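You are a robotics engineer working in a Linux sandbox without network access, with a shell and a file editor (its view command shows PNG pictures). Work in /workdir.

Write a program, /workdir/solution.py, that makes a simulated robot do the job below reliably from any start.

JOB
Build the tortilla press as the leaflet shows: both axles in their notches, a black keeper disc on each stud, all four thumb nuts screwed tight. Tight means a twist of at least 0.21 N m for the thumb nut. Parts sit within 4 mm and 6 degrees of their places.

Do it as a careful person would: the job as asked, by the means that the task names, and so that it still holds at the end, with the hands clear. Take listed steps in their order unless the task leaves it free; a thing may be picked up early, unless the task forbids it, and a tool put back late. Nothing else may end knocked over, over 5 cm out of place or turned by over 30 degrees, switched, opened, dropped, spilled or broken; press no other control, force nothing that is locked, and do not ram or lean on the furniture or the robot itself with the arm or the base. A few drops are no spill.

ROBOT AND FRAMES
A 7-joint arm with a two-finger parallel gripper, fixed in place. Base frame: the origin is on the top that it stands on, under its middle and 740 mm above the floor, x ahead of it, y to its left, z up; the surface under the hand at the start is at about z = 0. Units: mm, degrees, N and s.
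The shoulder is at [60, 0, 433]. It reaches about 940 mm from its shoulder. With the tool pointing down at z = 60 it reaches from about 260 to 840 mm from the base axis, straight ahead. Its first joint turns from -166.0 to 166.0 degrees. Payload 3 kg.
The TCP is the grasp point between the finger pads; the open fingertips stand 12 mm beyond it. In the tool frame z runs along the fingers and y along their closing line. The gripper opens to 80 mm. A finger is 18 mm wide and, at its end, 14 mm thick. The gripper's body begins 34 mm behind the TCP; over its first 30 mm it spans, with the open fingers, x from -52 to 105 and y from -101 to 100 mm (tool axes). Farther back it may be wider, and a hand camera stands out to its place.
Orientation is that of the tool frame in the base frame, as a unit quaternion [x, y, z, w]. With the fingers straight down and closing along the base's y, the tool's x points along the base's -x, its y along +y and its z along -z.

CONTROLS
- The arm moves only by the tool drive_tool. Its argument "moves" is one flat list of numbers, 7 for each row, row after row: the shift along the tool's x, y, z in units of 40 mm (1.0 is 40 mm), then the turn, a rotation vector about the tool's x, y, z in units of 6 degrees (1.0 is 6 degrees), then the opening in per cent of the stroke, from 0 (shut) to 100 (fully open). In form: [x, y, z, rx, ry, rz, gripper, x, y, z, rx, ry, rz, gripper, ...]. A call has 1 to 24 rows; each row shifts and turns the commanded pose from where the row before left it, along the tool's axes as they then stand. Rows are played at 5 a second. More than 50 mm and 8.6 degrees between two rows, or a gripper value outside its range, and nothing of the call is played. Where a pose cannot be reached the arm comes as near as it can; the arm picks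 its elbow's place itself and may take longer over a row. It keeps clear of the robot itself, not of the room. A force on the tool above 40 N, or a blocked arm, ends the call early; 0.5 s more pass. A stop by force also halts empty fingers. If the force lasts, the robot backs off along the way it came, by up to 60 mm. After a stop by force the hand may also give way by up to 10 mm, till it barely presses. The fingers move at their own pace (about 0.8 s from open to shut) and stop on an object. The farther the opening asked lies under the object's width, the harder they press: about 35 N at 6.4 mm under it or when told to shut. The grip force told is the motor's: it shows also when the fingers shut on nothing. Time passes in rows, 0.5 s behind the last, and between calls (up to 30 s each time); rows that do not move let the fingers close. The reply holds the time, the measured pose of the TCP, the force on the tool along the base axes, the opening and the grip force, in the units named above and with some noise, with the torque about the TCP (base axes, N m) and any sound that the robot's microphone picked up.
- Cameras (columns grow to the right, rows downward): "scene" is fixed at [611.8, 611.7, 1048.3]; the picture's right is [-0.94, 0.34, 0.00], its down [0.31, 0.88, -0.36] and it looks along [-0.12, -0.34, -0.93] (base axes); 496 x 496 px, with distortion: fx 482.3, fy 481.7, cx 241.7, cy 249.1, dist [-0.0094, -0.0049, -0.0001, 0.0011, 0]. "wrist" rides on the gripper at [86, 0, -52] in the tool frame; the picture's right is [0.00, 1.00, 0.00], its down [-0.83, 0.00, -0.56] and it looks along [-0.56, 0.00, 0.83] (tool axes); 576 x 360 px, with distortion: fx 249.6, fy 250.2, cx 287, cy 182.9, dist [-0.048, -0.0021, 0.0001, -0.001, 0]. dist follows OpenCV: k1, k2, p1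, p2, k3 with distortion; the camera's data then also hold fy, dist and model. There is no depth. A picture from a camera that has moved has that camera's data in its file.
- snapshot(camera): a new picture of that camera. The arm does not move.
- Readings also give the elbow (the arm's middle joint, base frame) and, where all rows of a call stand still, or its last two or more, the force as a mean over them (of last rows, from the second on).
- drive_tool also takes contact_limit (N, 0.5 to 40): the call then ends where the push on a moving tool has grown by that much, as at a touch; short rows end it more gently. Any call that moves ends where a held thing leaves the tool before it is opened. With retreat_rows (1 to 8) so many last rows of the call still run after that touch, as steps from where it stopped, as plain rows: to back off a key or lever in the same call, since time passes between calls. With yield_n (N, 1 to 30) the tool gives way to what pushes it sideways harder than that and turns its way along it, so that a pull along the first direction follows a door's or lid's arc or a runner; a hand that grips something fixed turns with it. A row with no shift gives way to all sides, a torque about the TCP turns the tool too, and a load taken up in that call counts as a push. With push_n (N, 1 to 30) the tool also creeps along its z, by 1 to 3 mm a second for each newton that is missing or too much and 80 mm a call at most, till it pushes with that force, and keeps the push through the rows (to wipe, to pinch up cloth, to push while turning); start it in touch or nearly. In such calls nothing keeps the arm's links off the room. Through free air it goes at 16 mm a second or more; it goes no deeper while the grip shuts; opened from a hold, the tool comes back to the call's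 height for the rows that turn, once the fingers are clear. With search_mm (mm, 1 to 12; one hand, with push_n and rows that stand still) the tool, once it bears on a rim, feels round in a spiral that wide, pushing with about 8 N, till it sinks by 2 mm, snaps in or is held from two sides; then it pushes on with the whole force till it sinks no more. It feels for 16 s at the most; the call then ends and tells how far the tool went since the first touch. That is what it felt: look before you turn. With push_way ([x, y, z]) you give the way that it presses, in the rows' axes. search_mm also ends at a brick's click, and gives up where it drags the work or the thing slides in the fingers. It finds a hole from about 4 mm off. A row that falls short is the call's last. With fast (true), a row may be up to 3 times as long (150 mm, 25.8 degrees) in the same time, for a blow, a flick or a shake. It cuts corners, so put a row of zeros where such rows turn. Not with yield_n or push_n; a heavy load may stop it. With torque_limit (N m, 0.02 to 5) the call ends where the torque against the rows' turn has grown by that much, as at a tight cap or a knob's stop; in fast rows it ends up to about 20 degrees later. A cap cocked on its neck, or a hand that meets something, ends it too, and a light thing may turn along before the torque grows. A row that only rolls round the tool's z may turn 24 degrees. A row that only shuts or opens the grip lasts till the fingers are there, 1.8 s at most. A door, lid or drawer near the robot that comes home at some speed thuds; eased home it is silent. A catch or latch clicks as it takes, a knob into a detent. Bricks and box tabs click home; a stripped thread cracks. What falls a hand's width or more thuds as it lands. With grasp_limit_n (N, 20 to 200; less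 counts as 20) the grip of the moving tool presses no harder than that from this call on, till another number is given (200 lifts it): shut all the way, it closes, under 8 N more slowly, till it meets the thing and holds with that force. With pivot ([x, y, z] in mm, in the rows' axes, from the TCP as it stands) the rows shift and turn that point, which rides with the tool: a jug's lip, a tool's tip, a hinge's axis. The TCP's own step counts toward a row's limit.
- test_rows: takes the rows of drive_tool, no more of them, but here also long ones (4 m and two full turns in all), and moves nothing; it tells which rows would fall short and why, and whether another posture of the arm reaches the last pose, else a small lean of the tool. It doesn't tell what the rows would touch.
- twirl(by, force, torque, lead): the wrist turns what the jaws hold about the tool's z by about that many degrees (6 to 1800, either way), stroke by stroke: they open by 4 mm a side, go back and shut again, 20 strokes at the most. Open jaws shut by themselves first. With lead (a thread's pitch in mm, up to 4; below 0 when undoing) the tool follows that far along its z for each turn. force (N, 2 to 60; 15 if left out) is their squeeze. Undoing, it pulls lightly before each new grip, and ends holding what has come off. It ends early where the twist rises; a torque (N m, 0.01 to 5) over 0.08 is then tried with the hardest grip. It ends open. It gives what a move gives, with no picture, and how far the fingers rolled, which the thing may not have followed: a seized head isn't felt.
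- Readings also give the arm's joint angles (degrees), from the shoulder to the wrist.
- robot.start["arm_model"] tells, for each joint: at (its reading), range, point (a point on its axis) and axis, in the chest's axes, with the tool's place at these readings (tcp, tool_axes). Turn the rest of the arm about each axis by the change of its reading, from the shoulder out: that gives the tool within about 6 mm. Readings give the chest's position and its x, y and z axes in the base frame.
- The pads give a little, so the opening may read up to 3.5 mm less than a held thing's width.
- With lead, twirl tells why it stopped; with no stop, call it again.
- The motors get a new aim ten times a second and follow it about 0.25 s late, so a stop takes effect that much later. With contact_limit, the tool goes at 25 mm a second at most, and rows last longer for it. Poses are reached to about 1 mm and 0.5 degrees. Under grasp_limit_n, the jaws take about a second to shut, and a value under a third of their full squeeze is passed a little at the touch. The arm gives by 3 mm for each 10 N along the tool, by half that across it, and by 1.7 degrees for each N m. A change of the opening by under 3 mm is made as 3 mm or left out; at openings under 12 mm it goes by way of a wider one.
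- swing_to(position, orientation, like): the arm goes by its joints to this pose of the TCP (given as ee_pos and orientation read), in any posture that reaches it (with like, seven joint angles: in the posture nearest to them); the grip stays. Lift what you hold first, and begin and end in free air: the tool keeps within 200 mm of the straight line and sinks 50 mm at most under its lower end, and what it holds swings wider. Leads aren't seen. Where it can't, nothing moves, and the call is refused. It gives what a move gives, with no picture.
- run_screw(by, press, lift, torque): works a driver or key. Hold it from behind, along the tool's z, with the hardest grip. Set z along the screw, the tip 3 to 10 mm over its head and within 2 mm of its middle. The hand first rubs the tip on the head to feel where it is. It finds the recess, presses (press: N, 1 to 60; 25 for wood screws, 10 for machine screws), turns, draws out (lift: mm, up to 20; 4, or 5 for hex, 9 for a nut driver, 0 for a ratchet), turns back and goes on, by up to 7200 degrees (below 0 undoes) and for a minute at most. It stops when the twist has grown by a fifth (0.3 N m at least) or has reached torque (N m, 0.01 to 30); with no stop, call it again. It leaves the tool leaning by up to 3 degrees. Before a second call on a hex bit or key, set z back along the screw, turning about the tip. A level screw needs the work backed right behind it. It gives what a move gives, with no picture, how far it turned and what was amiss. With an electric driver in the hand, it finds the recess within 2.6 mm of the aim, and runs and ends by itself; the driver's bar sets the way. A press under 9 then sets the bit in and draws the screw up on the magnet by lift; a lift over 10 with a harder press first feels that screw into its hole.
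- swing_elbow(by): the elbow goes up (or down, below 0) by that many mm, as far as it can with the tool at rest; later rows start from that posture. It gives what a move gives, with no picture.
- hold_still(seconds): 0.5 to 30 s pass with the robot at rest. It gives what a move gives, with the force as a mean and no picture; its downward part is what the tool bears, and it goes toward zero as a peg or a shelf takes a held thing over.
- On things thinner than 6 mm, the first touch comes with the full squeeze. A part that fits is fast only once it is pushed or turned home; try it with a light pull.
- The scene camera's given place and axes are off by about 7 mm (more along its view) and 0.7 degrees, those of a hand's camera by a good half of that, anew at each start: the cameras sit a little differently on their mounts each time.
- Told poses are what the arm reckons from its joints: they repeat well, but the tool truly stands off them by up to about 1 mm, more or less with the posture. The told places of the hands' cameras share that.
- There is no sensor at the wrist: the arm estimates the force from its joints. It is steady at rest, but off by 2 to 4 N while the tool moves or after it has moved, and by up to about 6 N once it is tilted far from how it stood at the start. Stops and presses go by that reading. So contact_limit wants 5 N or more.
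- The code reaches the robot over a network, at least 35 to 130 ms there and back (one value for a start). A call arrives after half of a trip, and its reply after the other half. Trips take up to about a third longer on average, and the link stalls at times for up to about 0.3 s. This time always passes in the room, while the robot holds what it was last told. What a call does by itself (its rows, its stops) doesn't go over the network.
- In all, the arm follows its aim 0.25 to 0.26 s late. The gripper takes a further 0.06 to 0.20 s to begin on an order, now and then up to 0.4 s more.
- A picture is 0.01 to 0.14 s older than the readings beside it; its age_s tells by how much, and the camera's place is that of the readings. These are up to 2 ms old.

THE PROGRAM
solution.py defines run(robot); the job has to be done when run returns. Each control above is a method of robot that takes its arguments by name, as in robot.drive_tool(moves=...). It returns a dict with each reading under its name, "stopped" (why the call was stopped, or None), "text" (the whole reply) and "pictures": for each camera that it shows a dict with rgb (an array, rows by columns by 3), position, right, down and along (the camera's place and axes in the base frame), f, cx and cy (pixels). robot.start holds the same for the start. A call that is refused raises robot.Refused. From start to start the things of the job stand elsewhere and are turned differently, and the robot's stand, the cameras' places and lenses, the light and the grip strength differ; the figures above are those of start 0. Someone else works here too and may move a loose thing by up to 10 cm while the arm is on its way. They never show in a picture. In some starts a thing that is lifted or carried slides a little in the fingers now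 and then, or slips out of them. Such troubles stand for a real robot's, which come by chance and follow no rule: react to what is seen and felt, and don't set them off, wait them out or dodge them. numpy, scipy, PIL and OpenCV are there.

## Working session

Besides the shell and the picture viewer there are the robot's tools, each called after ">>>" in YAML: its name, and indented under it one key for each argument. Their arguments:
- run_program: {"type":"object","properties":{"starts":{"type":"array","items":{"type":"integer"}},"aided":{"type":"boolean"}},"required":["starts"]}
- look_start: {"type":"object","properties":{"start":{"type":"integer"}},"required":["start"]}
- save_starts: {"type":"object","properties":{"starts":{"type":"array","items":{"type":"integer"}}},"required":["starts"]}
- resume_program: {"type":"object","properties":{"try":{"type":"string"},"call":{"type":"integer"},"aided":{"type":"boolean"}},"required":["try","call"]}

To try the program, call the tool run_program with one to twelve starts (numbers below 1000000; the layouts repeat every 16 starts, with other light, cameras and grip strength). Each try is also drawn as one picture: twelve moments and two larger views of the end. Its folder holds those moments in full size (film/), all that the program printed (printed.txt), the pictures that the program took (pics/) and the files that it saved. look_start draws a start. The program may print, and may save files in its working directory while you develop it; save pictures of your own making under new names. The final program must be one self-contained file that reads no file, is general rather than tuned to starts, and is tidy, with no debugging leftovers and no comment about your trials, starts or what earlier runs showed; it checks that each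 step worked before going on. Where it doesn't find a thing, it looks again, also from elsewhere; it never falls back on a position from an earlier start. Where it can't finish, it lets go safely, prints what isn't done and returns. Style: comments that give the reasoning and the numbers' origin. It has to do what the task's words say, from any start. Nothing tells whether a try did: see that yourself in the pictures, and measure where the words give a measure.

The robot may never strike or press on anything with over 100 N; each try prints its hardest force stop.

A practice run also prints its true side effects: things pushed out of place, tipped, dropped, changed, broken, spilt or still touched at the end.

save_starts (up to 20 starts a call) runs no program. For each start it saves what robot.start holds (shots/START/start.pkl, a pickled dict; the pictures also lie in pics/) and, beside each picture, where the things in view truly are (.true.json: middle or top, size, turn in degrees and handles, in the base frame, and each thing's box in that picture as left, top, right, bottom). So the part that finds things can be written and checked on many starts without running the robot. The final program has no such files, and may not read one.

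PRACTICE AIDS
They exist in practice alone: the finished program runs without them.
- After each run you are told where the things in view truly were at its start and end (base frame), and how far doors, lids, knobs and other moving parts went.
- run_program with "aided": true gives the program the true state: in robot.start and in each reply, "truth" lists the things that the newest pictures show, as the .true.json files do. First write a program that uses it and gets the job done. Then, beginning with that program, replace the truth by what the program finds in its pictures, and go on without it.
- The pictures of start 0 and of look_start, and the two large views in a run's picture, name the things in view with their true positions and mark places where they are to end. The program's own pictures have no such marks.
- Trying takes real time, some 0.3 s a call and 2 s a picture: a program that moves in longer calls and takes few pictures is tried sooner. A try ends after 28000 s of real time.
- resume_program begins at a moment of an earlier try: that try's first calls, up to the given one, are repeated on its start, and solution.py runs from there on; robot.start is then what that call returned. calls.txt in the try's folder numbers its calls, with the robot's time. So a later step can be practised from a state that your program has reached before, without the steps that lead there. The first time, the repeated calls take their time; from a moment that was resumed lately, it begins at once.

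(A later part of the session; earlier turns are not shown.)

```bash
cd /workdir/runs/003_start0; ls . pics; cat calls.txt; head -30 printed.txt | cut -c1-600; python3 -c "
import cv2,glob,numpy as np
f=sorted(glob.glob('pics/*wrist.png'))
ims=[cv2.imread(x) for x in f[-7:]]
ims=[cv2.rotate(cv2.resize(i,None,fx=1.6,fy=1.6,interpolation=cv2.INTER_CUBIC),cv2.ROTATE_180) for i in ims]
cv2.imwrite('/tmp/a.png',np.vstack([np.hstack([ims[1],ims[2]]),np.hstack([ims[3],ims[4]]),np.hstack([ims[6],ims[5]])]))
"
```

```text
.:
calls.txt
film
film.png
log.pkl
pics
printed.txt
solution.py

pics:
000_scene.json
000_scene.png
000_wrist.json
000_wrist.png
003_wrist.json
003_wrist.png
006_wrist.json
006_wrist.png
008_wrist.json
008_wrist.png
010_wrist.json
010_wrist.png
013_wrist.json
013_wrist.png
015_wrist.json
015_wrist.png
017_wrist.json
017_wrist.png
1 0.8 s drive_tool
2 3.7 s swing_to
3 3.7 s snapshot
4 6.0 s swing_to
5 6.1 s snapshot
6 7.4 s swing_to
7 7.5 s snapshot
8 9.3 s swing_to
9 9.3 s snapshot
10 12.2 s swing_to
11 12.2 s snapshot
12 13.9 s swing_to
13 14.0 s snapshot
14 15.6 s swing_to
15 15.7 s snapshot
['stopped', 'text', 't', 'ee_pos', 'orientation', 'force', 'ft_torque', 'finger_gap', 'gripper_force', 'joint angles', 'elbow', 'chest position', 'chest axes', 'truth', 'pictures', 'arm_model'] ['Refused', '__class__', '__delattr__', '__dict__', '__dir__', '__doc__', '__eq__', '__firstlineno__', '__format__', '__ge__', '__getattr__', '__getattribute__', '__getstate__', '__gt__', '__hash__', '__init__', '__init_subclass__', '__le__', '__lt__', '__module__', '__ne__', '__new__', '__reduce__', '__reduce_ex__', '__repr__', '__setattr__', '__sizeof__', '__static_attributes__', '__str__', '__subclas
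t: 0.8
ee_pos: [165.1, 417.3, 346.9]
orientation: [0.001, 1.0, 0.001, 0.0]
force: [-0.1, 0.0, 0.0]
mean force: [-0.02, 0.0, 0.02]
ft_torque: [0.01, -0.01, 0.01]
finger_gap: 79.9
gripper_force: 0.1
joint angles: [74.1, -13.3, 1.7, 147.0, 0.6, 46.3, 75.5]
elbow: [60.1, 8.0, 760.0]
joints allow a turn about the tool's z of: [50.0, -330.0]
chest position: [-0.2, -0.1, 433.0]
chest axes: [[1.0, 0.0, 0.0], [0.0, 1.0, 0.0], [0.0, 0.0, 1.0]] ['stopped', 'text', 't', 'ee_pos', 'orientation', 'force', 'mean force', 'ft_torque', 'finger_gap', 'gripper_force', 'joint angles', 'elbow', "joints allow a turn about the tool's z of", 'chest position', 'chest axes', 'truth', 'pictures'] []
leaf [520.  56. 324.] t: 3.7 | ee_pos: [520.3, 56.3, 324.3] | orientation: [0.706, 0.708, -0.018, 0.017] | force: [-1.2, 0.7, -1.0] | ft_torque: [-0.18, 0.01, -0.13] | finger_gap: 79.9 | gripper_force: 0.0 | joint angles: [25.3, -5.3, -17.6, 141.8, -6.4, 43.9, 102.2] | elbow: [115.0, -2.0, 754.9] | chest position: [-0.2, -0.1, 433.0] | chest axes: [[1.0, 0.0, 0.0], [0.0, 1.0, 0.0], [0.0, 0.0, 1.0]] []
leaf [660. -29. 284.] t: 6.0 | ee_pos: [659.7, -29.6, 283.9] | orientation: [0.707, 0.707, -0.018, 0.017] | force: [-1.7, 1.2, -1.8] | ft_torque: [-0.22, -0.14, 0.01] | finger_gap: 79.9 | gripper_force: 0.0 | joint angles: [22.2, 21.3, -25.6, 115.5, 8.6, 45.4, 82.1] | elbow: [244.0, 37.3, 699.8] | chest position: [-0.2, -0.1, 433.0] | chest axes: [[1.0, 0.0, 0.0], [0.0, 1.0, 0.0], [0.0, 0.0, 1.0]] []
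leaf [560. -29. 284.] t: 7.4 | ee_pos: [559.8, -29.4, 284.3] | orientation: [0.708, 0.706, -0.015, 0.02] | force: [0.3, 0.4, -1.3] | ft_torque: [0.05, 0.0, -0.07] | finger_gap: 79.9 | gripper_force: 0.1 | joint angles: [34.9, 6.0, -37.5, 137.0, 1.4, 37.7, 86.6] | elbow: [169.0, 15.1, 740.0] | chest position: [-0.2, -0.1, 433.0] | chest axes: [[1.0, 0.0, 0.0], [0.0, 1.0, 0.0], [0.0, 0.0, 1.0]] []
leaf [460. -29. 284.] t: 9.3 | ee_pos: [460.0, -29.5, 284.8] | orientation: [0.707, 0.706, -0.017, 0.018] | force: [-1.2, 0.8, -0.8] | ft_torque: [-0.12, -0.02, -0.08] | finger_gap: 79.9 | gripper_force: 0.0 | joint angles: [-2.2, -10.3, -1.6, 155.4, -5.4, 34.8, 90.8] | elbow: [84.0, -3.0, 759.0] | chest position: [-0.2, -0.1, 433.0] | chest axes: [[1.0, 0.0, 0.0], [0.0, 1.0, 0.0], [0.0, 0.0, 1.0]] []
leaf [380. -29. 284.] t: 12.2 | ee_pos: [380.1, -29.6, 283.3] | orientation: [0.706, 0.708, -0.015, 0.019] | force: [0.6, 2.0, -1.5] | ft_torque: [-0.36, -0.01, -0.1] | finger_gap: 79.9 | gripper_force: 0.0 | joint angles: [-64.0, -56.2, 71.1, 164.3, 60.7, 60.3, 43.5] | elbow: [21.9, 256.9, 630.9] | chest position: [-0.2, -0.1, 433.0] | chest axes: [[1.0, 0.0, 0.0], [0.0, 1.0, 0.0], [0.0, 0.0, 1.0]] []
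leaf [430.  34. 176.] t: 13.9 | ee_pos: [429.6, 33.6, 176.4] | orientation: [0.706, 0.708, 0.022, -0.022] | force: [-2.3, -0.1, -1.6] | ft_torque: [0.03, -0.36, -0.02] | finger_gap: 79.9 | gripper_force: 0.0 | joint angles: [-86.1, -40.8, 104.1, 153.8, 76.7, 44.1, 41.4] | elbow: [125.1, 227.0, 659.0] | chest position: [-0.2, -0.1, 433.0] | chest axes: [[1.0, 0.0, 0.0], [0.0, 1.0, 0.0], [0.0, 0.0, 1.0]] []
leaf [600.  34. 176.] t: 15.6 | ee_pos: [599.5, 33.6, 176.1] | orientation: [0.706, 0.708, 0.022, -0.022] | force: [-0.4, 0.2, -1.1] | ft_torque: [-0.2, -0.12, -0.03] | finger_gap: 79.9 | gripper_force: 0.0 | joint angles: [-113.4, -51.7, 116.1, 123.3, 68.4, 53.4, 49.2] | elbow: [234.9, 218.8, 600.9] | chest position: [-0.1, -0.1, 433.0] | chest axes: [[1.0, -0.0001, 0.0], [0.0001, 1.0, 0.0], [0.0, 0.0, 1.0]] []
```

View /tmp/a.png

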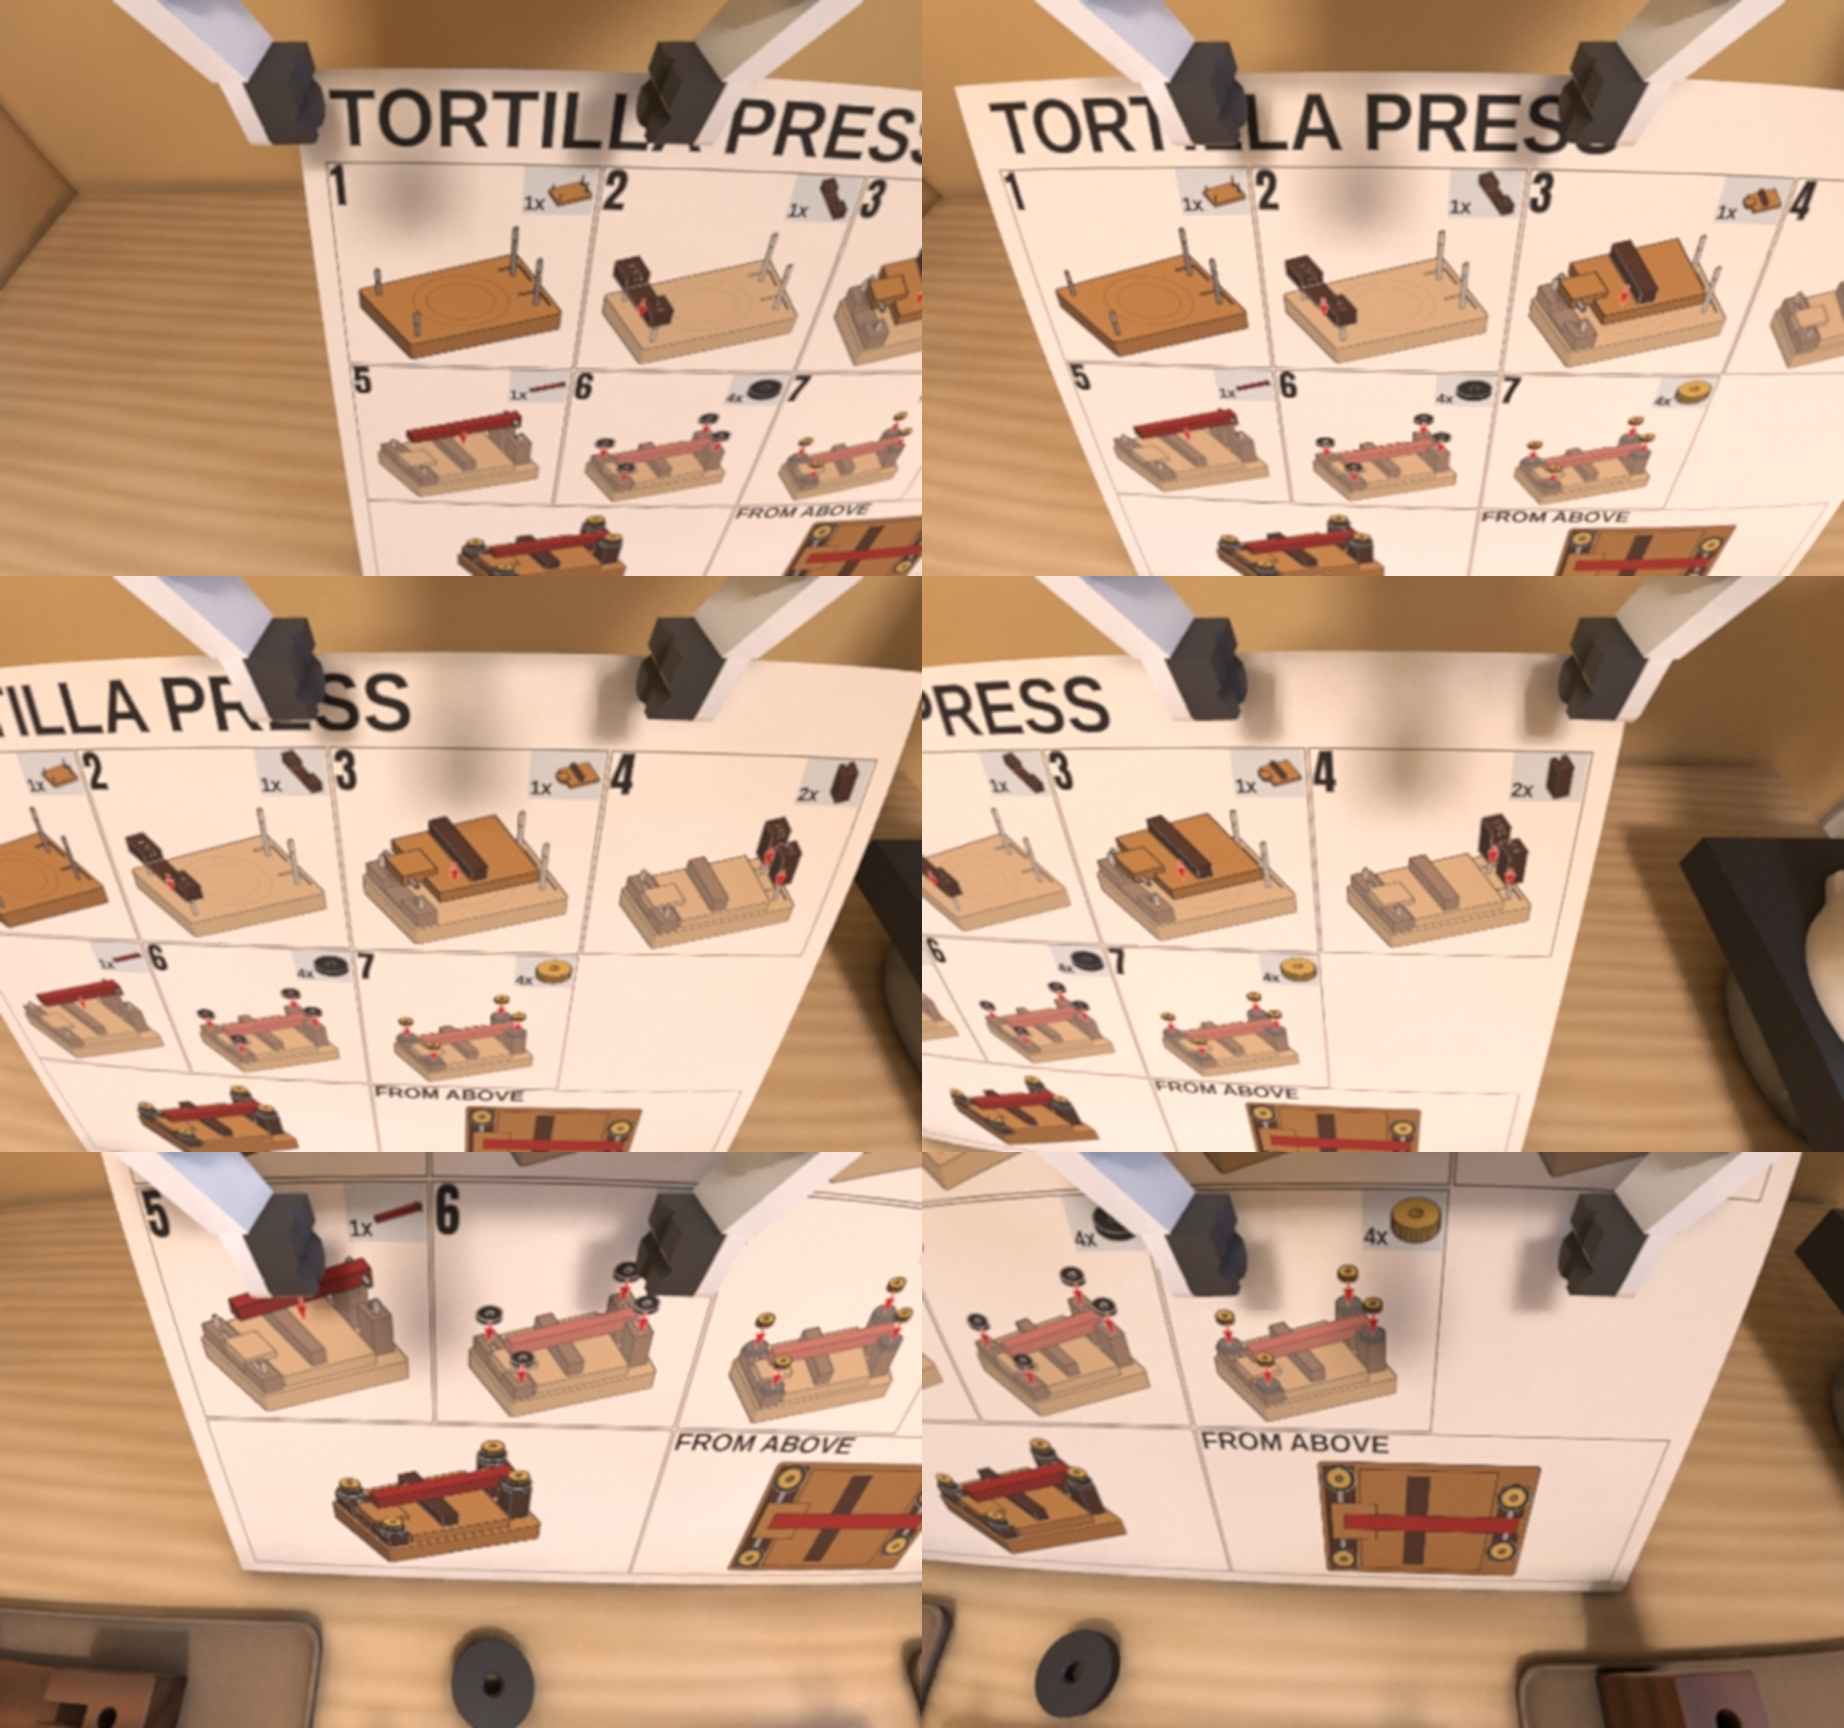

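```bash
cd /workdir; cat > dev/k0.py <<'EOF'
import numpy as np, pickle, time
from scipy.spatial.transform import Rotation as Rot
CAM_P=np.array([86.,0,-52]); a=np.radians(34.1)
CAM_R=np.array([[0,1,0],[-np.cos(a),0,-np.sin(a)],[-np.sin(a),0,np.cos(a)]]).T
def unit(v): v=np.array(v,float); return v/np.linalg.norm(v)
def campose(target,along,dist,down):
    along=unit(along); down=np.array(down,float); down=unit(down-along*(down@along)); right=np.cross(down,along)
    Rc=np.column_stack([right,down,along]); R=Rc@CAM_R.T
    return np.array(target)-along*dist-R@CAM_P,R
def rz(d): return Rot.from_euler('z',d,degrees=True).as_matrix()
def rv(v): return Rot.from_rotvec(v,degrees=True).as_matrix()
def down(yaw): return rz(yaw)@np.diag([-1.,1,-1])
class Kin:
    def __init__(s,start):
        m=start['arm_model']; c=np.array(start['chest position'])
        s.q0=np.array(m['at']); s.lim=np.array(m['range']); s.pt=np.array(m['point'])+c
        s.ax=np.array([unit(a) for a in m['axis']]); s.tcp=np.array(m['tcp'])+c
        s.R0=Rot.from_matrix(np.array(m['tool_axes']).T).as_matrix()
    def fk(s,q):
        Rs=Rot.from_rotvec(s.ax*np.radians(q-s.q0)[:,None]).as_matrix()
        R=np.eye(3); t=np.zeros(3); P=[];A=[]
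        for i in range(7):
            P.append(R@s.pt[i]+t); A.append(R@s.ax[i])
            t=t+R@(s.pt[i]-Rs[i]@s.pt[i]); R=R@Rs[i]
        return R@s.tcp+t,R@s.R0,np.array(P),np.array(A)
    def ik(s,p,R,q=None,it=60):
        if q is None:
            az=np.degrees(np.arctan2(p[1],p[0]-60)); yaw=np.degrees(np.arctan2(-R[0,1],R[1,1]))
            q=np.array([az,30,0,110,0,40,(az-yaw+45+180)%360-180-45.])
        q=np.array(q,float)
        for k in range(it):
            pp,RR,P,A=s.fk(q)
            e=np.r_[p-pp,Rot.from_matrix(R@RR.T).as_rotvec()*300]
            J=np.vstack([np.cross(A,pp-P).T,A.T*300])
            Ji=J.T@np.linalg.inv(J@J.T+25*np.eye(6))
            n=np.zeros(7); n[2]=-0.3*np.radians(q[2]) if k<it-15 else 0
            d=Ji@e+(np.eye(7)-Ji@J)@n
            d*=min(1,0.3/max(abs(d).max(),1e-9))
            q=np.clip(q+np.degrees(d),s.lim[:,0]+2,s.lim[:,1]-2)
            if np.linalg.norm(e)<0.05 and abs(d).max()<2e-3: break
        return q,np.linalg.norm(e)
EOF
cat > /tmp/t.py <<'EOF'
import sys; sys.path.insert(0,'/workdir/dev')
from k0 import *
st=pickle.load(open('shots/0/start.pkl','rb')); K=Kin(st)
log=pickle.load(open('runs/003_start0/log.pkl','rb'))
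print(list(log[0][1]))
for n,r in log[:7]:
    if 'joint angles' in r:
        p,R,_,_=K.fk(np.array(r['joint angles'])); print(np.round(p-r['ee_pos'],1), np.degrees((Rot.from_matrix(R)*Rot.from_quat(r['orientation']).inv()).magnitude()))
    c=r['pictures']['wrist']; Rt=Rot.from_quat(r['orientation']).as_matrix()
    print('  ',np.round(Rt.T@(c['position']-r['ee_pos']),2),np.round(Rt.T@c['along'],4),np.round(Rt.T@c['right'],4))
for z in (10,40,100,200,300):
  o=[]
  for t in (0,10,15,20,25,30,40,50):
    R=rv([0,-t,0])@down(0); lo,hi=600,960
    while hi-lo>1:
        m=(lo+hi)/2
        q,e=K.ik(np.array([60+m,0,z]),R)
        if e<0.3: lo=m
        else: hi=m
    o.append(int(lo))
  print(z,o,np.round(q))
EOF
python3 /tmp/t.py
```

```text
['stopped', 'text', 'taken', 'truth', 'pictures']Traceback (most recent call last):
  File "/tmp/t.py", line 9, in <module>
    c=r['pictures']['wrist']; Rt=Rot.from_quat(r['orientation']).as_matrix()
                                               ~^^^^^^^^^^^^^^^
KeyError: 'orientation'
```

```bash
cd /workdir; python3 - <<'EOF'
import pickle
log=pickle.load(open('runs/003_start0/log.pkl','rb'))
r=log[0][1]; print(r['text'],r['taken'],{k:v for k,v in r['pictures']['wrist'].items() if k!='rgb'}); print(str(r['truth'])[:300])
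EOF
sed -i '/^for n,r in log/,/c\[.right.\]/d' /tmp/t.py; cat >> /tmp/t.py <<'EOF'
import re,json
for l in open('runs/003_start0/printed.txt'):
    if l.startswith('leaf'):
        q=np.array(json.loads(re.search(r'joint angles: (\[.*?\])',l).group(1))); e=np.array(json.loads(re.search(r'ee_pos: (\[.*?\])',l).group(1)))
        print(np.round(K.fk(q)[0]-e,1))
for s in range(16):
    r=pickle.load(open(f'shots/{s}/start.pkl','rb'))
    c=r['pictures']['wrist']; Rt=Rot.from_quat(r['orientation']).as_matrix()
    print('  ',np.round(Rt.T@(c['position']-r['ee_pos']),1),np.round(Rt.T@c['along'],3),np.round(Rt.T@c['right'],3),c['f'],c['fy'],c['cx'],c['cy'],c['dist'])
EOF
python3 /tmp/t.py
```

```text
taken  {'position': array([519.5, 145.2, 371.9]), 'right': array([ 1.    ,  0.0012, -0.0029]), 'down': array([ 0.0028, -0.799 ,  0.6013]), 'along': array([-0.0015, -0.6013, -0.799 ]), 'f': 249.6, 'cx': 287.0, 'cy': 182.9, 'fy': 250.2, 'dist': array([-0.048 , -0.0021,  0.0001, -0.001 ,  0.    ]), 'model': 'radial', 'age_s': 0.043}
[{'name': 'press base', 'centre': [525.0, 264.0, 59.0], 'size': [256.0, 180.0, 117.0], 'yaw': -178.0, 'tilt': 0, 'foot_top_z': [0.0, 117.0]}, {'name': 'hinge yoke', 'centre': [825.0, 145.0, 17.0], 'size': [36.0, 168.0, 26.0], 'yaw': -89.0, 'tilt': 0, 'foot_top_z': [4.0, 30.0]}, {'name': 'top plate',
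['stopped', 'text', 'taken', 'truth', 'pictures']
10 [773, 802, 814, 824, 832, 838, 841, 831] [ 0. 97. -0. 43.  0. -9. -0.]
40 [782, 812, 824, 835, 843, 851, 857, 851] [ 0. 97. -0. 37.  0. -4.  0.]
100 [796, 827, 840, 852, 862, 871, 881, 882] [ 0. 97. -0. 25.  0.  7. -0.]
200 [806, 840, 855, 869, 881, 891, 907, 914] [ 0. 87. -0. 29.  0. 13. -0.]
300 [803, 839, 856, 872, 886, 898, 919, 931] [ 0. 81. -0. 27.  0. 22. -0.]
[-0.4  0.5 -0.2]
[ 0.1 -0.5  0.5]
[ 0.  -0.1  0.3]
[-0.8 -0.5 -0.6]
[0.1 0.2 0.3]
[-0.5  0.2 -0. ]
[-0.6 -0.3 -0.4]
   [ 87.1  -0.1 -52.2] [-0.561  0.001  0.828] [-0.     1.    -0.001] 249.6 250.2 287.0 182.9 [-0.048  -0.0021  0.0001 -0.001   0.    ]
   [ 87.1  -0.3 -51.9] [-0.562 -0.     0.827] [-0.001  1.    -0.   ] 249.6 250.2 287.0 182.9 [-0.048  -0.0021  0.0001 -0.001   0.    ]
   [ 86.5   0.4 -52.1] [-0.562 -0.     0.827] [0.001 1.    0.001] 249.6 250.2 287.0 182.9 [-0.048  -0.0021  0.0001 -0.001   0.    ]
   [ 86.8   0.8 -51.9] [-0.562  0.001  0.827] [-0.001  1.    -0.001] 249.6 250.2 287.0 182.9 [-0.048  -0.0021  0.0001 -0.001   0.    ]
   [ 86.7  -0.6 -51.8] [-0.56   0.     0.828] [ 0.  1. -0.] 249.6 250.2 287.0 182.9 [-0.048  -0.0021  0.0001 -0.001   0.    ]
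   [ 85.5   0.  -51.9] [-0.561  0.     0.828] [0.001 1.    0.   ] 249.6 250.2 287.0 182.9 [-0.048  -0.0021  0.0001 -0.001   0.    ]
   [ 87.    0.2 -52.3] [-0.561 -0.001  0.828] [-0.002  1.     0.   ] 249.6 250.2 287.0 182.9 [-0.048  -0.0021  0.0001 -0.001   0.    ]
   [ 86.1   0.7 -52. ] [-0.562 -0.001  0.827] [0.    1.    0.001] 249.6 250.2 287.0 182.9 [-0.048  -0.0021  0.0001 -0.001   0.    ]
   [ 86.1  -0.2 -51.7] [-0.562 -0.001  0.827] [-0.002  1.     0.   ] 249.6 250.2 287.0 182.9 [-0.048  -0.0021  0.0001 -0.001   0.    ]
   [ 85.9   0.7 -52.1] [-0.562  0.     0.827] [0. 1. 0.] 249.6 250.2 287.0 182.9 [-0.048  -0.0021  0.0001 -0.001   0.    ]
   [ 85.9   0.4 -52.1] [-0.563  0.001  0.826] [ 0.001  1.    -0.   ] 249.6 250.2 287.0 182.9 [-0.048  -0.0021  0.0001 -0.001   0.    ]
   [ 85.7  -0.3 -51.7] [-0.565  0.001  0.825] [ 0.001  1.    -0.   ] 249.6 250.2 287.0 182.9 [-0.048  -0.0021  0.0001 -0.001   0.    ]
   [ 86.2   0.6 -51.9] [-0.563 -0.002  0.826] [0.001 1.    0.002] 249.6 250.2 287.0 182.9 [-0.048  -0.0021  0.0001 -0.001   0.    ]
   [ 86.   -0.5 -52. ] [-0.562  0.     0.827] [ 0.  1. -0.] 249.6 250.2 287.0 182.9 [-0.048  -0.0021  0.0001 -0.001   0.    ]
   [ 86.7   0.  -52.1] [-0.562 -0.001  0.827] [-0.     1.     0.001] 249.6 250.2 287.0 182.9 [-0.048  -0.0021  0.0001 -0.001   0.    ]
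   [ 85.8  -0.4 -51.8] [-0.562  0.     0.827] [-0.001  1.    -0.001] 249.6 250.2 287.0 182.9 [-0.048  -0.0021  0.0001 -0.001   0.    ]
```

```bash
cd /workdir; cat > dev/e1.py <<'EOF'
def pose(r): return np.array(r['ee_pos']),Rot.from_quat(r['orientation']).as_matrix()
def run(robot):
    K=Kin(robot.start); S={'r':robot.start}; log=[]
    def line(p,R,g=100):
        p0,R0=pose(S['r']); w=Rot.from_matrix(R0.T@R).as_rotvec(degrees=True)
        n=int(max(np.linalg.norm(p-p0)/40,np.linalg.norm(w)/7))+1; rows=[]
        for i in range(n):
            Ri=R0@rv(w*i/n); rows+=list(Ri.T@(p-p0)/n/40)+list(w/n/6)+[g]
        for i in range(0,n,24): S['r']=robot.drive_tool(moves=[float(x) for x in rows[7*i:7*i+168]])
        p1,R1=pose(S['r']); print('line',np.round(p1-p,1),round(np.degrees(Rot.from_matrix(R1@R.T).magnitude()),2),S['r']['stopped'],S['r']['joint angles'])
    def go(p,R,name):
        q,e=K.ik(p,R)
        if e>1: print('no ik',name,np.round(p)); return
        p0,R0=pose(S['r']); line(np.r_[p0[:2],max(p0[2],340)],R0)
        hp=np.r_[p[:2],max(340,p[2])]; q,e=K.ik(hp,R)
        try: S['r']=robot.swing_to(position=[float(x) for x in hp],orientation=[float(x) for x in Rot.from_matrix(R).as_quat()],like=[float(x) for x in q])
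        except robot.Refused as e: print('refused',name,e); return
        print(name,np.round(q),S['r']['joint angles'])
        line(p,R); S['r']=robot.hold_still(seconds=0.5)
        s=robot.snapshot(camera='wrist'); log.append((name,S['r'],s))
    T={}
    for t in robot.start['truth']: T.setdefault(t['name'],[]).append(t)
    def around(name,c,yaws,dist,el=25):
        for y in yaws:
            d=rz(y)@np.array([1.,0,0]); al=d*np.sin(np.radians(el))+[0,0,-np.cos(np.radians(el))]
            go(*campose(c,al,dist,d),name)
    b=np.array(T['press base'][0]['centre']); b[2]=30
    around('base',b,[0,90,180,-70],260,22)
    by=T['press base'][0]['yaw']
    around('base',b+rz(by)@[100,0,20],[0,90,170],200,25)
    around('base',b+rz(by)@[-100,0,0],[0,90,170],190,25)
    c=np.array(T['hinge yoke'][0]['centre']); around('yoke',c+[40,0,0],[0,-60,180],200,25); around('yoke',c-[40,0,0],[0,-60,180],200,25)
    c=np.array(T['top plate'][0]['centre']); around('plate',c,[0,30,70,-40],230,40); around('plate',c+[0,-70,0],[20,80,-30],180,40)
    c=np.array([t['centre'] for t in T['lever post'] if t['centre'][0]>100][0]); c[2]=55; around('post',c,[40,130,200,-50],150,25)
    c=np.array(T['press lever'][0]['centre']); around('lever',c,[0,90,180,270],210,25)
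    c=np.array([200,296,10.]); around('disc',c,[0,90,180],130,25)
    c=np.array([282,409,14.]); around('nut',c,[0,90,180],130,25)
    pickle.dump(log,open('log.pkl','wb'))
EOF
cat dev/k0.py dev/e1.py > solution.py
```

```text
(no output)
```

>>> run_program:
  starts: [12]
  aided: true

```text
start 12: the program ran to its end; ended at 291 s after 175 calls; force stops 0; side effects: none; picture: runs/004_start12/film.png
truly, at the start (base frame, mm): press base middle [493.0, 332.0, 59.0], turned -179.0 degrees; hinge yoke middle [517.0, 186.0, 13.0], turned -103.0 degrees; top plate middle [825.0, 357.0, 26.0], turned 93.0 degrees; lever post middle [272.0, 217.0, 36.0], turned 38.0 degrees; lever post middle [-36.0, 274.0, 32.0], turned -95.0 degrees; press lever middle [70.0, 328.0, 15.0], turned -90.0 degrees; keeper disc middle [386.0, 185.0, 5.0], turned 27.0 degrees; keeper disc middle [200.0, 296.0, 9.0], turned 180.0 degrees; keeper disc middle [549.0, 472.0, 5.0], turned 70.0 degrees; keeper disc middle [212.0, 373.0, 9.0], turned -103.0 degrees; thumb nut middle [99.0, 520.0, 8.0], turned -91.0 degrees; thumb nut middle [436.0, 464.0, 8.0], turned 49.0 degrees; thumb nut middle [282.0, 409.0, 12.0], turned -6.0 degrees; thumb nut middle [130.0, 331.0, 12.0], turned 180.0 degrees; small parts tray middle [170.0, 326.0, 5.0], turned -180.0 degrees; tortilla press leaflet middle [436.0, 28.0, 133.0], turned -180.0 degrees
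truly, at the end (base frame, mm): press base middle [493.0, 332.0, 59.0], turned -179.0 degrees; hinge yoke middle [517.0, 186.0, 13.0], turned -103.0 degrees; top plate middle [825.0, 357.0, 26.0], turned 93.0 degrees; lever post middle [272.0, 217.0, 36.0], turned 38.0 degrees; lever post middle [-36.0, 274.0, 32.0], turned -95.0 degrees; press lever middle [70.0, 328.0, 15.0], turned -90.0 degrees; keeper disc middle [200.0, 296.0, 9.0], turned 180.0 degrees; keeper disc middle [549.0, 472.0, 5.0], turned 70.0 degrees; keeper disc middle [212.0, 373.0, 9.0], turned -103.0 degrees; thumb nut middle [99.0, 520.0, 8.0], turned -91.0 degrees; thumb nut middle [436.0, 464.0, 8.0], turned 49.0 degrees; thumb nut middle [282.0, 409.0, 12.0], turned -6.0 degrees; thumb nut middle [130.0, 331.0, 12.0], turned 180.0 degrees; small parts tray middle [170.0, 326.0, 5.0], turned -180.0 degrees; tortilla press leaflet middle [436.0, 28.0, 133.0], turned -180.0 degrees
 0.9, 168.7, 12.7, 50.4, 80.7]
line [-0.2 -0.3  0.2] 0.15 None [51.9, 14.0, 1.2, 161.8, 75.4, 8.7, 28.1]
line [ 0.6 -0.7 -0.5] 0.0 None [40.3, -38.3, -1.4, 168.8, 10.5, 50.3, 82.5]
lever [ 86. -32.   1. 164.  13.  49.  78.] [83.4, -32.1, 3.6, 164.2, 14.5, 49.3, 77.0]
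line [-0.6  0.3  0. ] 0.3 None [88.5, 11.5, 8.3, 161.9, 54.4, 9.3, 42.7]
line [-0.8  1.6 -0.1] 0.0 None [85.2, -31.6, 2.0, 164.1, 13.7, 48.7, 77.8]
lever [ 88. -29.  -0. 160.  -0.  58.  -2.] [86.5, -28.9, 1.9, 160.2, 0.8, 57.7, -2.7]
line [-0.1 -0.   0. ] 0.35 None [83.7, 9.8, 3.7, 163.3, -3.4, 16.2, 1.0]
line [ 0.  -0.4 -0.1] 0.16 None [85.7, -29.3, 2.7, 160.4, 1.3, 57.9, -2.6]
lever [ 90. -32.  -1. 165. -13.  48. -82.] [89.6, -32.1, 0.1, 164.6, -12.1, 48.0, -82.3]
line [0.4 0.7 0.5] 0.14 None [78.3, 11.6, 0.4, 161.2, -59.5, 10.5, -42.5]
line [-1.3 -1.2 -1.1] 0.16 None [86.8, -32.2, 3.3, 164.9, -9.8, 47.7, -83.7]
lever [  88.  -35.    0.  169.    1.   37. -182.] [89.2, -34.4, -1.0, 168.8, -0.6, 36.6, -181.4]
line [0.  1.1 0. ] 0.26 None [84.8, 14.5, 4.1, 168.5, 3.2, -12.3, -184.7]
line [-0.7  0.1  0.5] 0.14 None [83.2, -34.8, 6.4, 169.0, 6.6, 36.3, -186.1]
disc [ 57. -27.   1. 160.  10.  53.  52.] [56.0, -27.3, 2.4, 159.8, 11.0, 52.8, 50.9]
line [-0.4  0.   0.7] 0.17 None [49.1, 30.2, 15.1, 154.4, 38.7, 0.8, 23.7]
line [ 0.1  0.  -0.9] 0.11 None [58.1, -27.3, 0.1, 159.9, 9.7, 52.5, 51.8]
disc [ 68. -23.  -0. 156.  -4.  56. -20.] [66.9, -23.1, 0.9, 155.7, -3.8, 55.9, -20.1]
line [0.8 0.2 1.2] 0.14 None [67.9, 29.2, -3.7, 152.9, -18.6, 6.6, -6.7]
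line [-0.7 -0.3  0.7] 0.23 None [65.3, -23.4, 2.4, 155.8, -3.0, 55.9, -20.7]
disc [  72.  -36.   -1.  168.  -13.   46. -100.] [72.2, -36.1, -0.9, 168.0, -12.6, 45.8, -100.1]
line [ 1.4 -1.5  0.5] 0.39 None [57.7, 30.6, 0.6, 147.6, -110.9, 8.8, -10.7]
line [ 0.5  1.  -0.1] 0.0 None [72.1, -36.2, -1.0, 168.1, -13.1, 45.9, -99.5]
nut [ 56.  -3.   1. 135.  10.  53.  51.] [53.7, -2.7, 3.3, 135.2, 9.6, 52.8, 50.8]
line [-0.8  0.4 -0.5] 0.53 None [53.6, 36.0, 5.2, 132.6, 17.6, 17.2, 41.1]
line [-1.8  1.4  0.1] 0.11 None [54.3, -2.7, 2.9, 135.3, 10.3, 52.6, 50.8]
nut [ 65.   0.  -1. 131.  -5.  57. -23.] [56.4, 0.3, 7.6, 131.1, -4.8, 57.0, -23.1]
line [0.6 0.6 0. ] 0.13 None [62.7, 36.7, 0.0, 129.1, -10.8, 22.9, -17.0]
line [-0.7 -0.9 -0.3] 0.0 None [60.1, 0.2, 3.8, 131.2, -4.7, 56.9, -23.1]
nut [  66.  -10.   -1.  145.  -13.   41. -105.] [62.3, -9.9, 3.5, 145.7, -11.6, 40.8, -105.6]
line [ 0.2 -1.  -0.2] 0.22 None [72.5, 35.2, -11.4, 139.3, -36.5, 2.6, -80.0]
```

```bash
cd /workdir; cat > dev/sheet.py <<'EOF'
import cv2,numpy as np
def sheet(ims,cols,path='/tmp/a.png',scale=1):
    ims=[cv2.resize(i,None,fx=scale,fy=scale,interpolation=cv2.INTER_CUBIC) if scale!=1 else i for i in ims]
    h=max(i.shape[0] for i in ims); w=max(i.shape[1] for i in ims)
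    ims=[cv2.copyMakeBorder(i,0,h-i.shape[0],0,w-i.shape[1],0) for i in ims]
    while len(ims)%cols: ims.append(np.zeros_like(ims[0]))
    cv2.imwrite(path,np.vstack([np.hstack(ims[i:i+cols]) for i in range(0,len(ims),cols)])[:,:,::-1])
EOF
python3 - <<'EOF'
import sys; sys.path.insert(0,'dev')
from sheet import *; import pickle
log=pickle.load(open('runs/004_start12/log.pkl','rb'))
print([(i,l[0]) for i,l in enumerate(log)])
ims=[]
for i,l in enumerate(log):
    im=l[2]['pictures']['wrist']['rgb'].copy(); cv2.putText(im,str(i),(5,25),0,.8,(0,255,255),2); ims.append(im)
sheet([ims[i] for i in (0,1,4,5,7,8,10,12,15,16,17,20)],3)
EOF
```

```text
[(0, 'base'), (1, 'base'), (2, 'base'), (3, 'base'), (4, 'base'), (5, 'base'), (6, 'base'), (7, 'base'), (8, 'base'), (9, 'base'), (10, 'yoke'), (11, 'yoke'), (12, 'yoke'), (13, 'yoke'), (14, 'yoke'), (15, 'yoke'), (16, 'plate'), (17, 'plate'), (18, 'plate'), (19, 'plate'), (20, 'plate'), (21, 'plate'), (22, 'post'), (23, 'post'), (24, 'post'), (25, 'lever'), (26, 'lever'), (27, 'lever'), (28, 'lever'), (29, 'disc'), (30, 'disc'), (31, 'disc'), (32, 'nut'), (33, 'nut'), (34, 'nut')]
```

View /tmp/a.png

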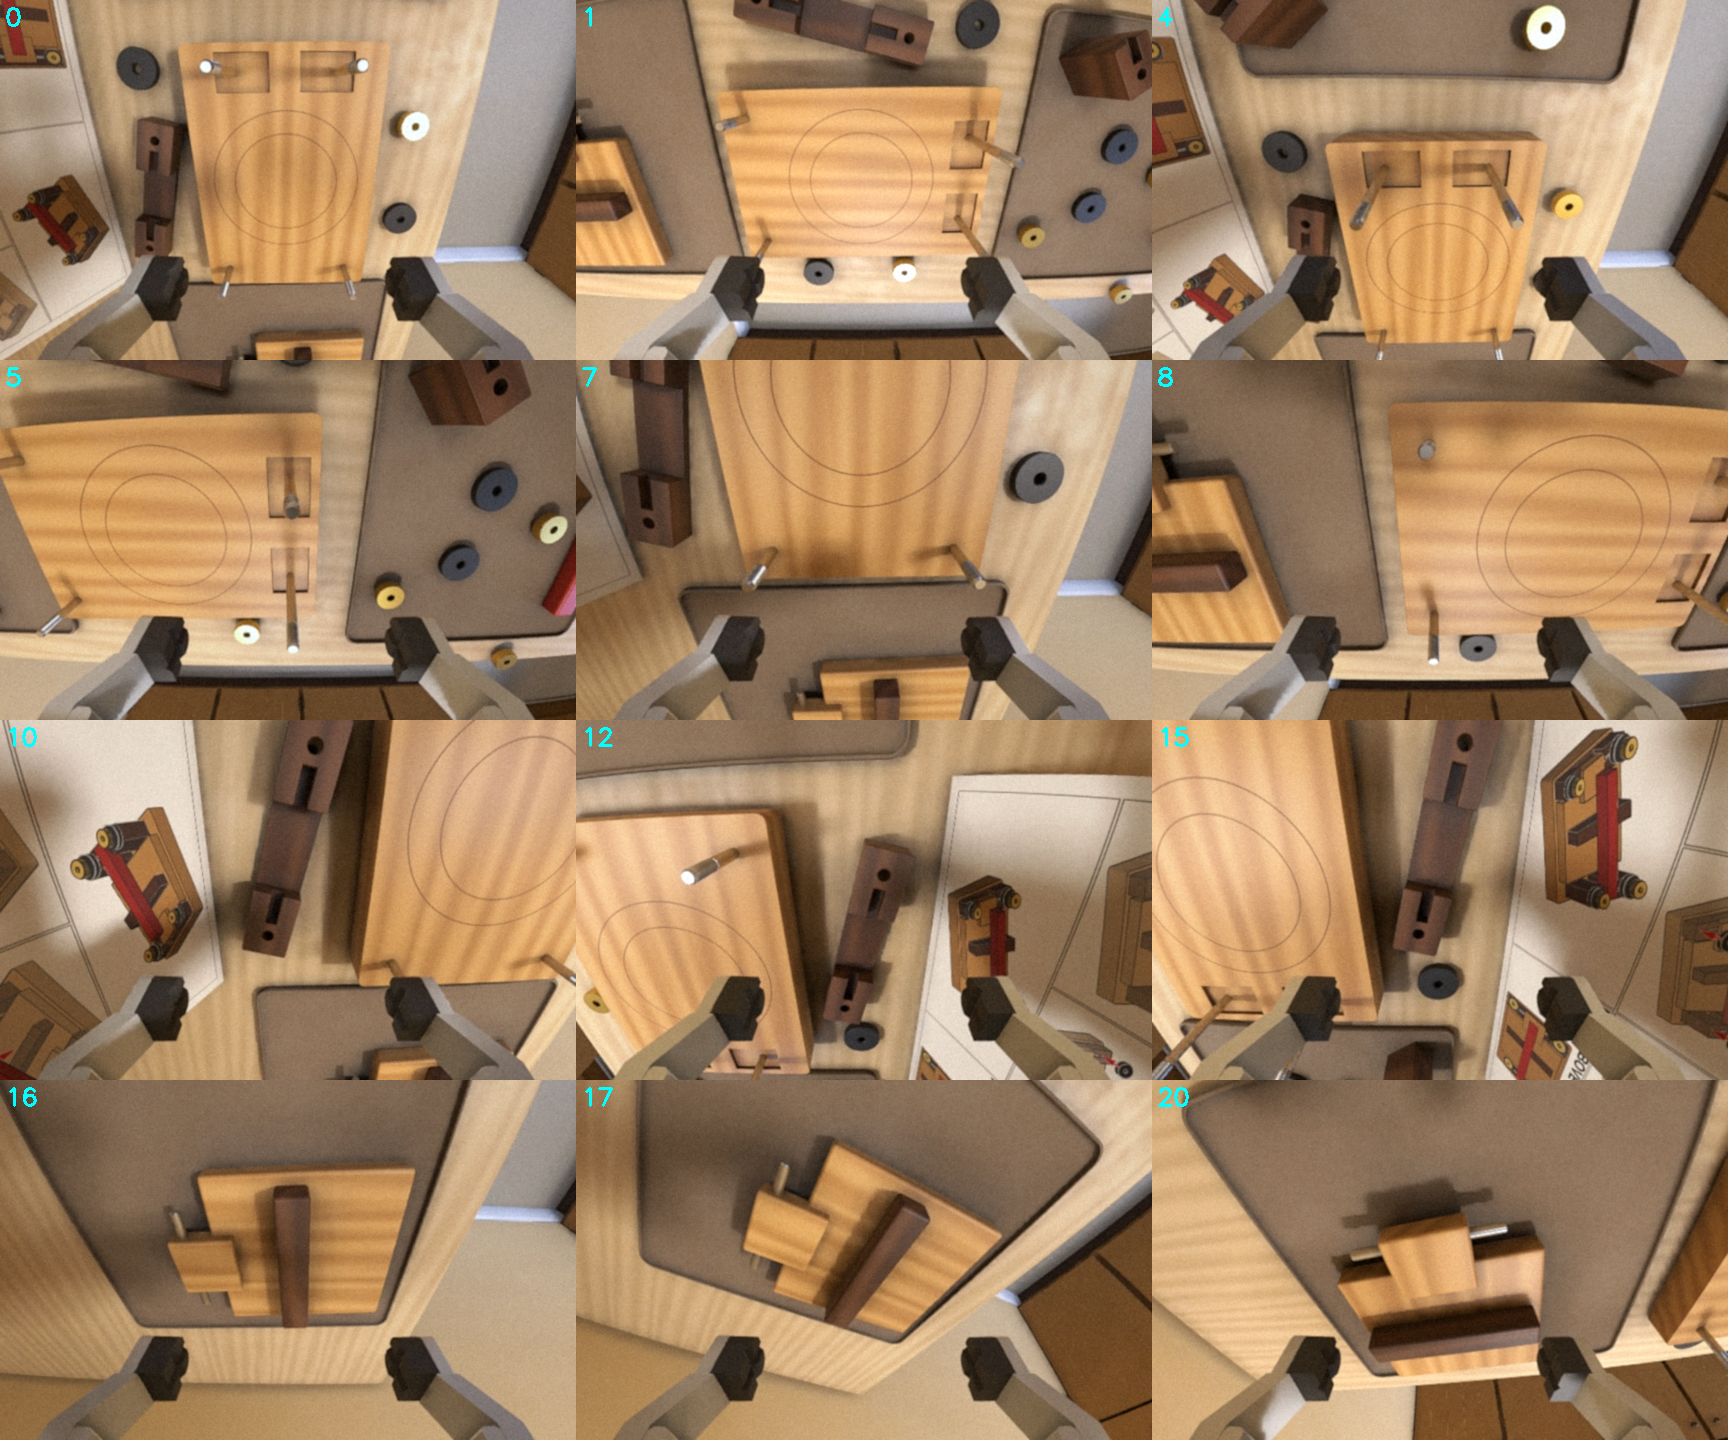

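```bash
cd /workdir; python3 - <<'EOF'
import sys; sys.path.insert(0,'dev')
from sheet import *; import pickle
log=pickle.load(open('runs/004_start12/log.pkl','rb'))
I=[l[2]['pictures']['wrist']['rgb'] for l in log]
c=lambda i,x=287,y=183,h=90: I[i][max(0,y-h):y+h,x-h:x+h]
sheet([c(22),c(23),c(24),c(29),c(32),c(33),c(25,150,183),c(26,287,100),c(28,287,250),c(29,160,270),c(29,415,270),c(12,130,150)],4,scale=2.4)
EOF
```

```text
(no output)
```

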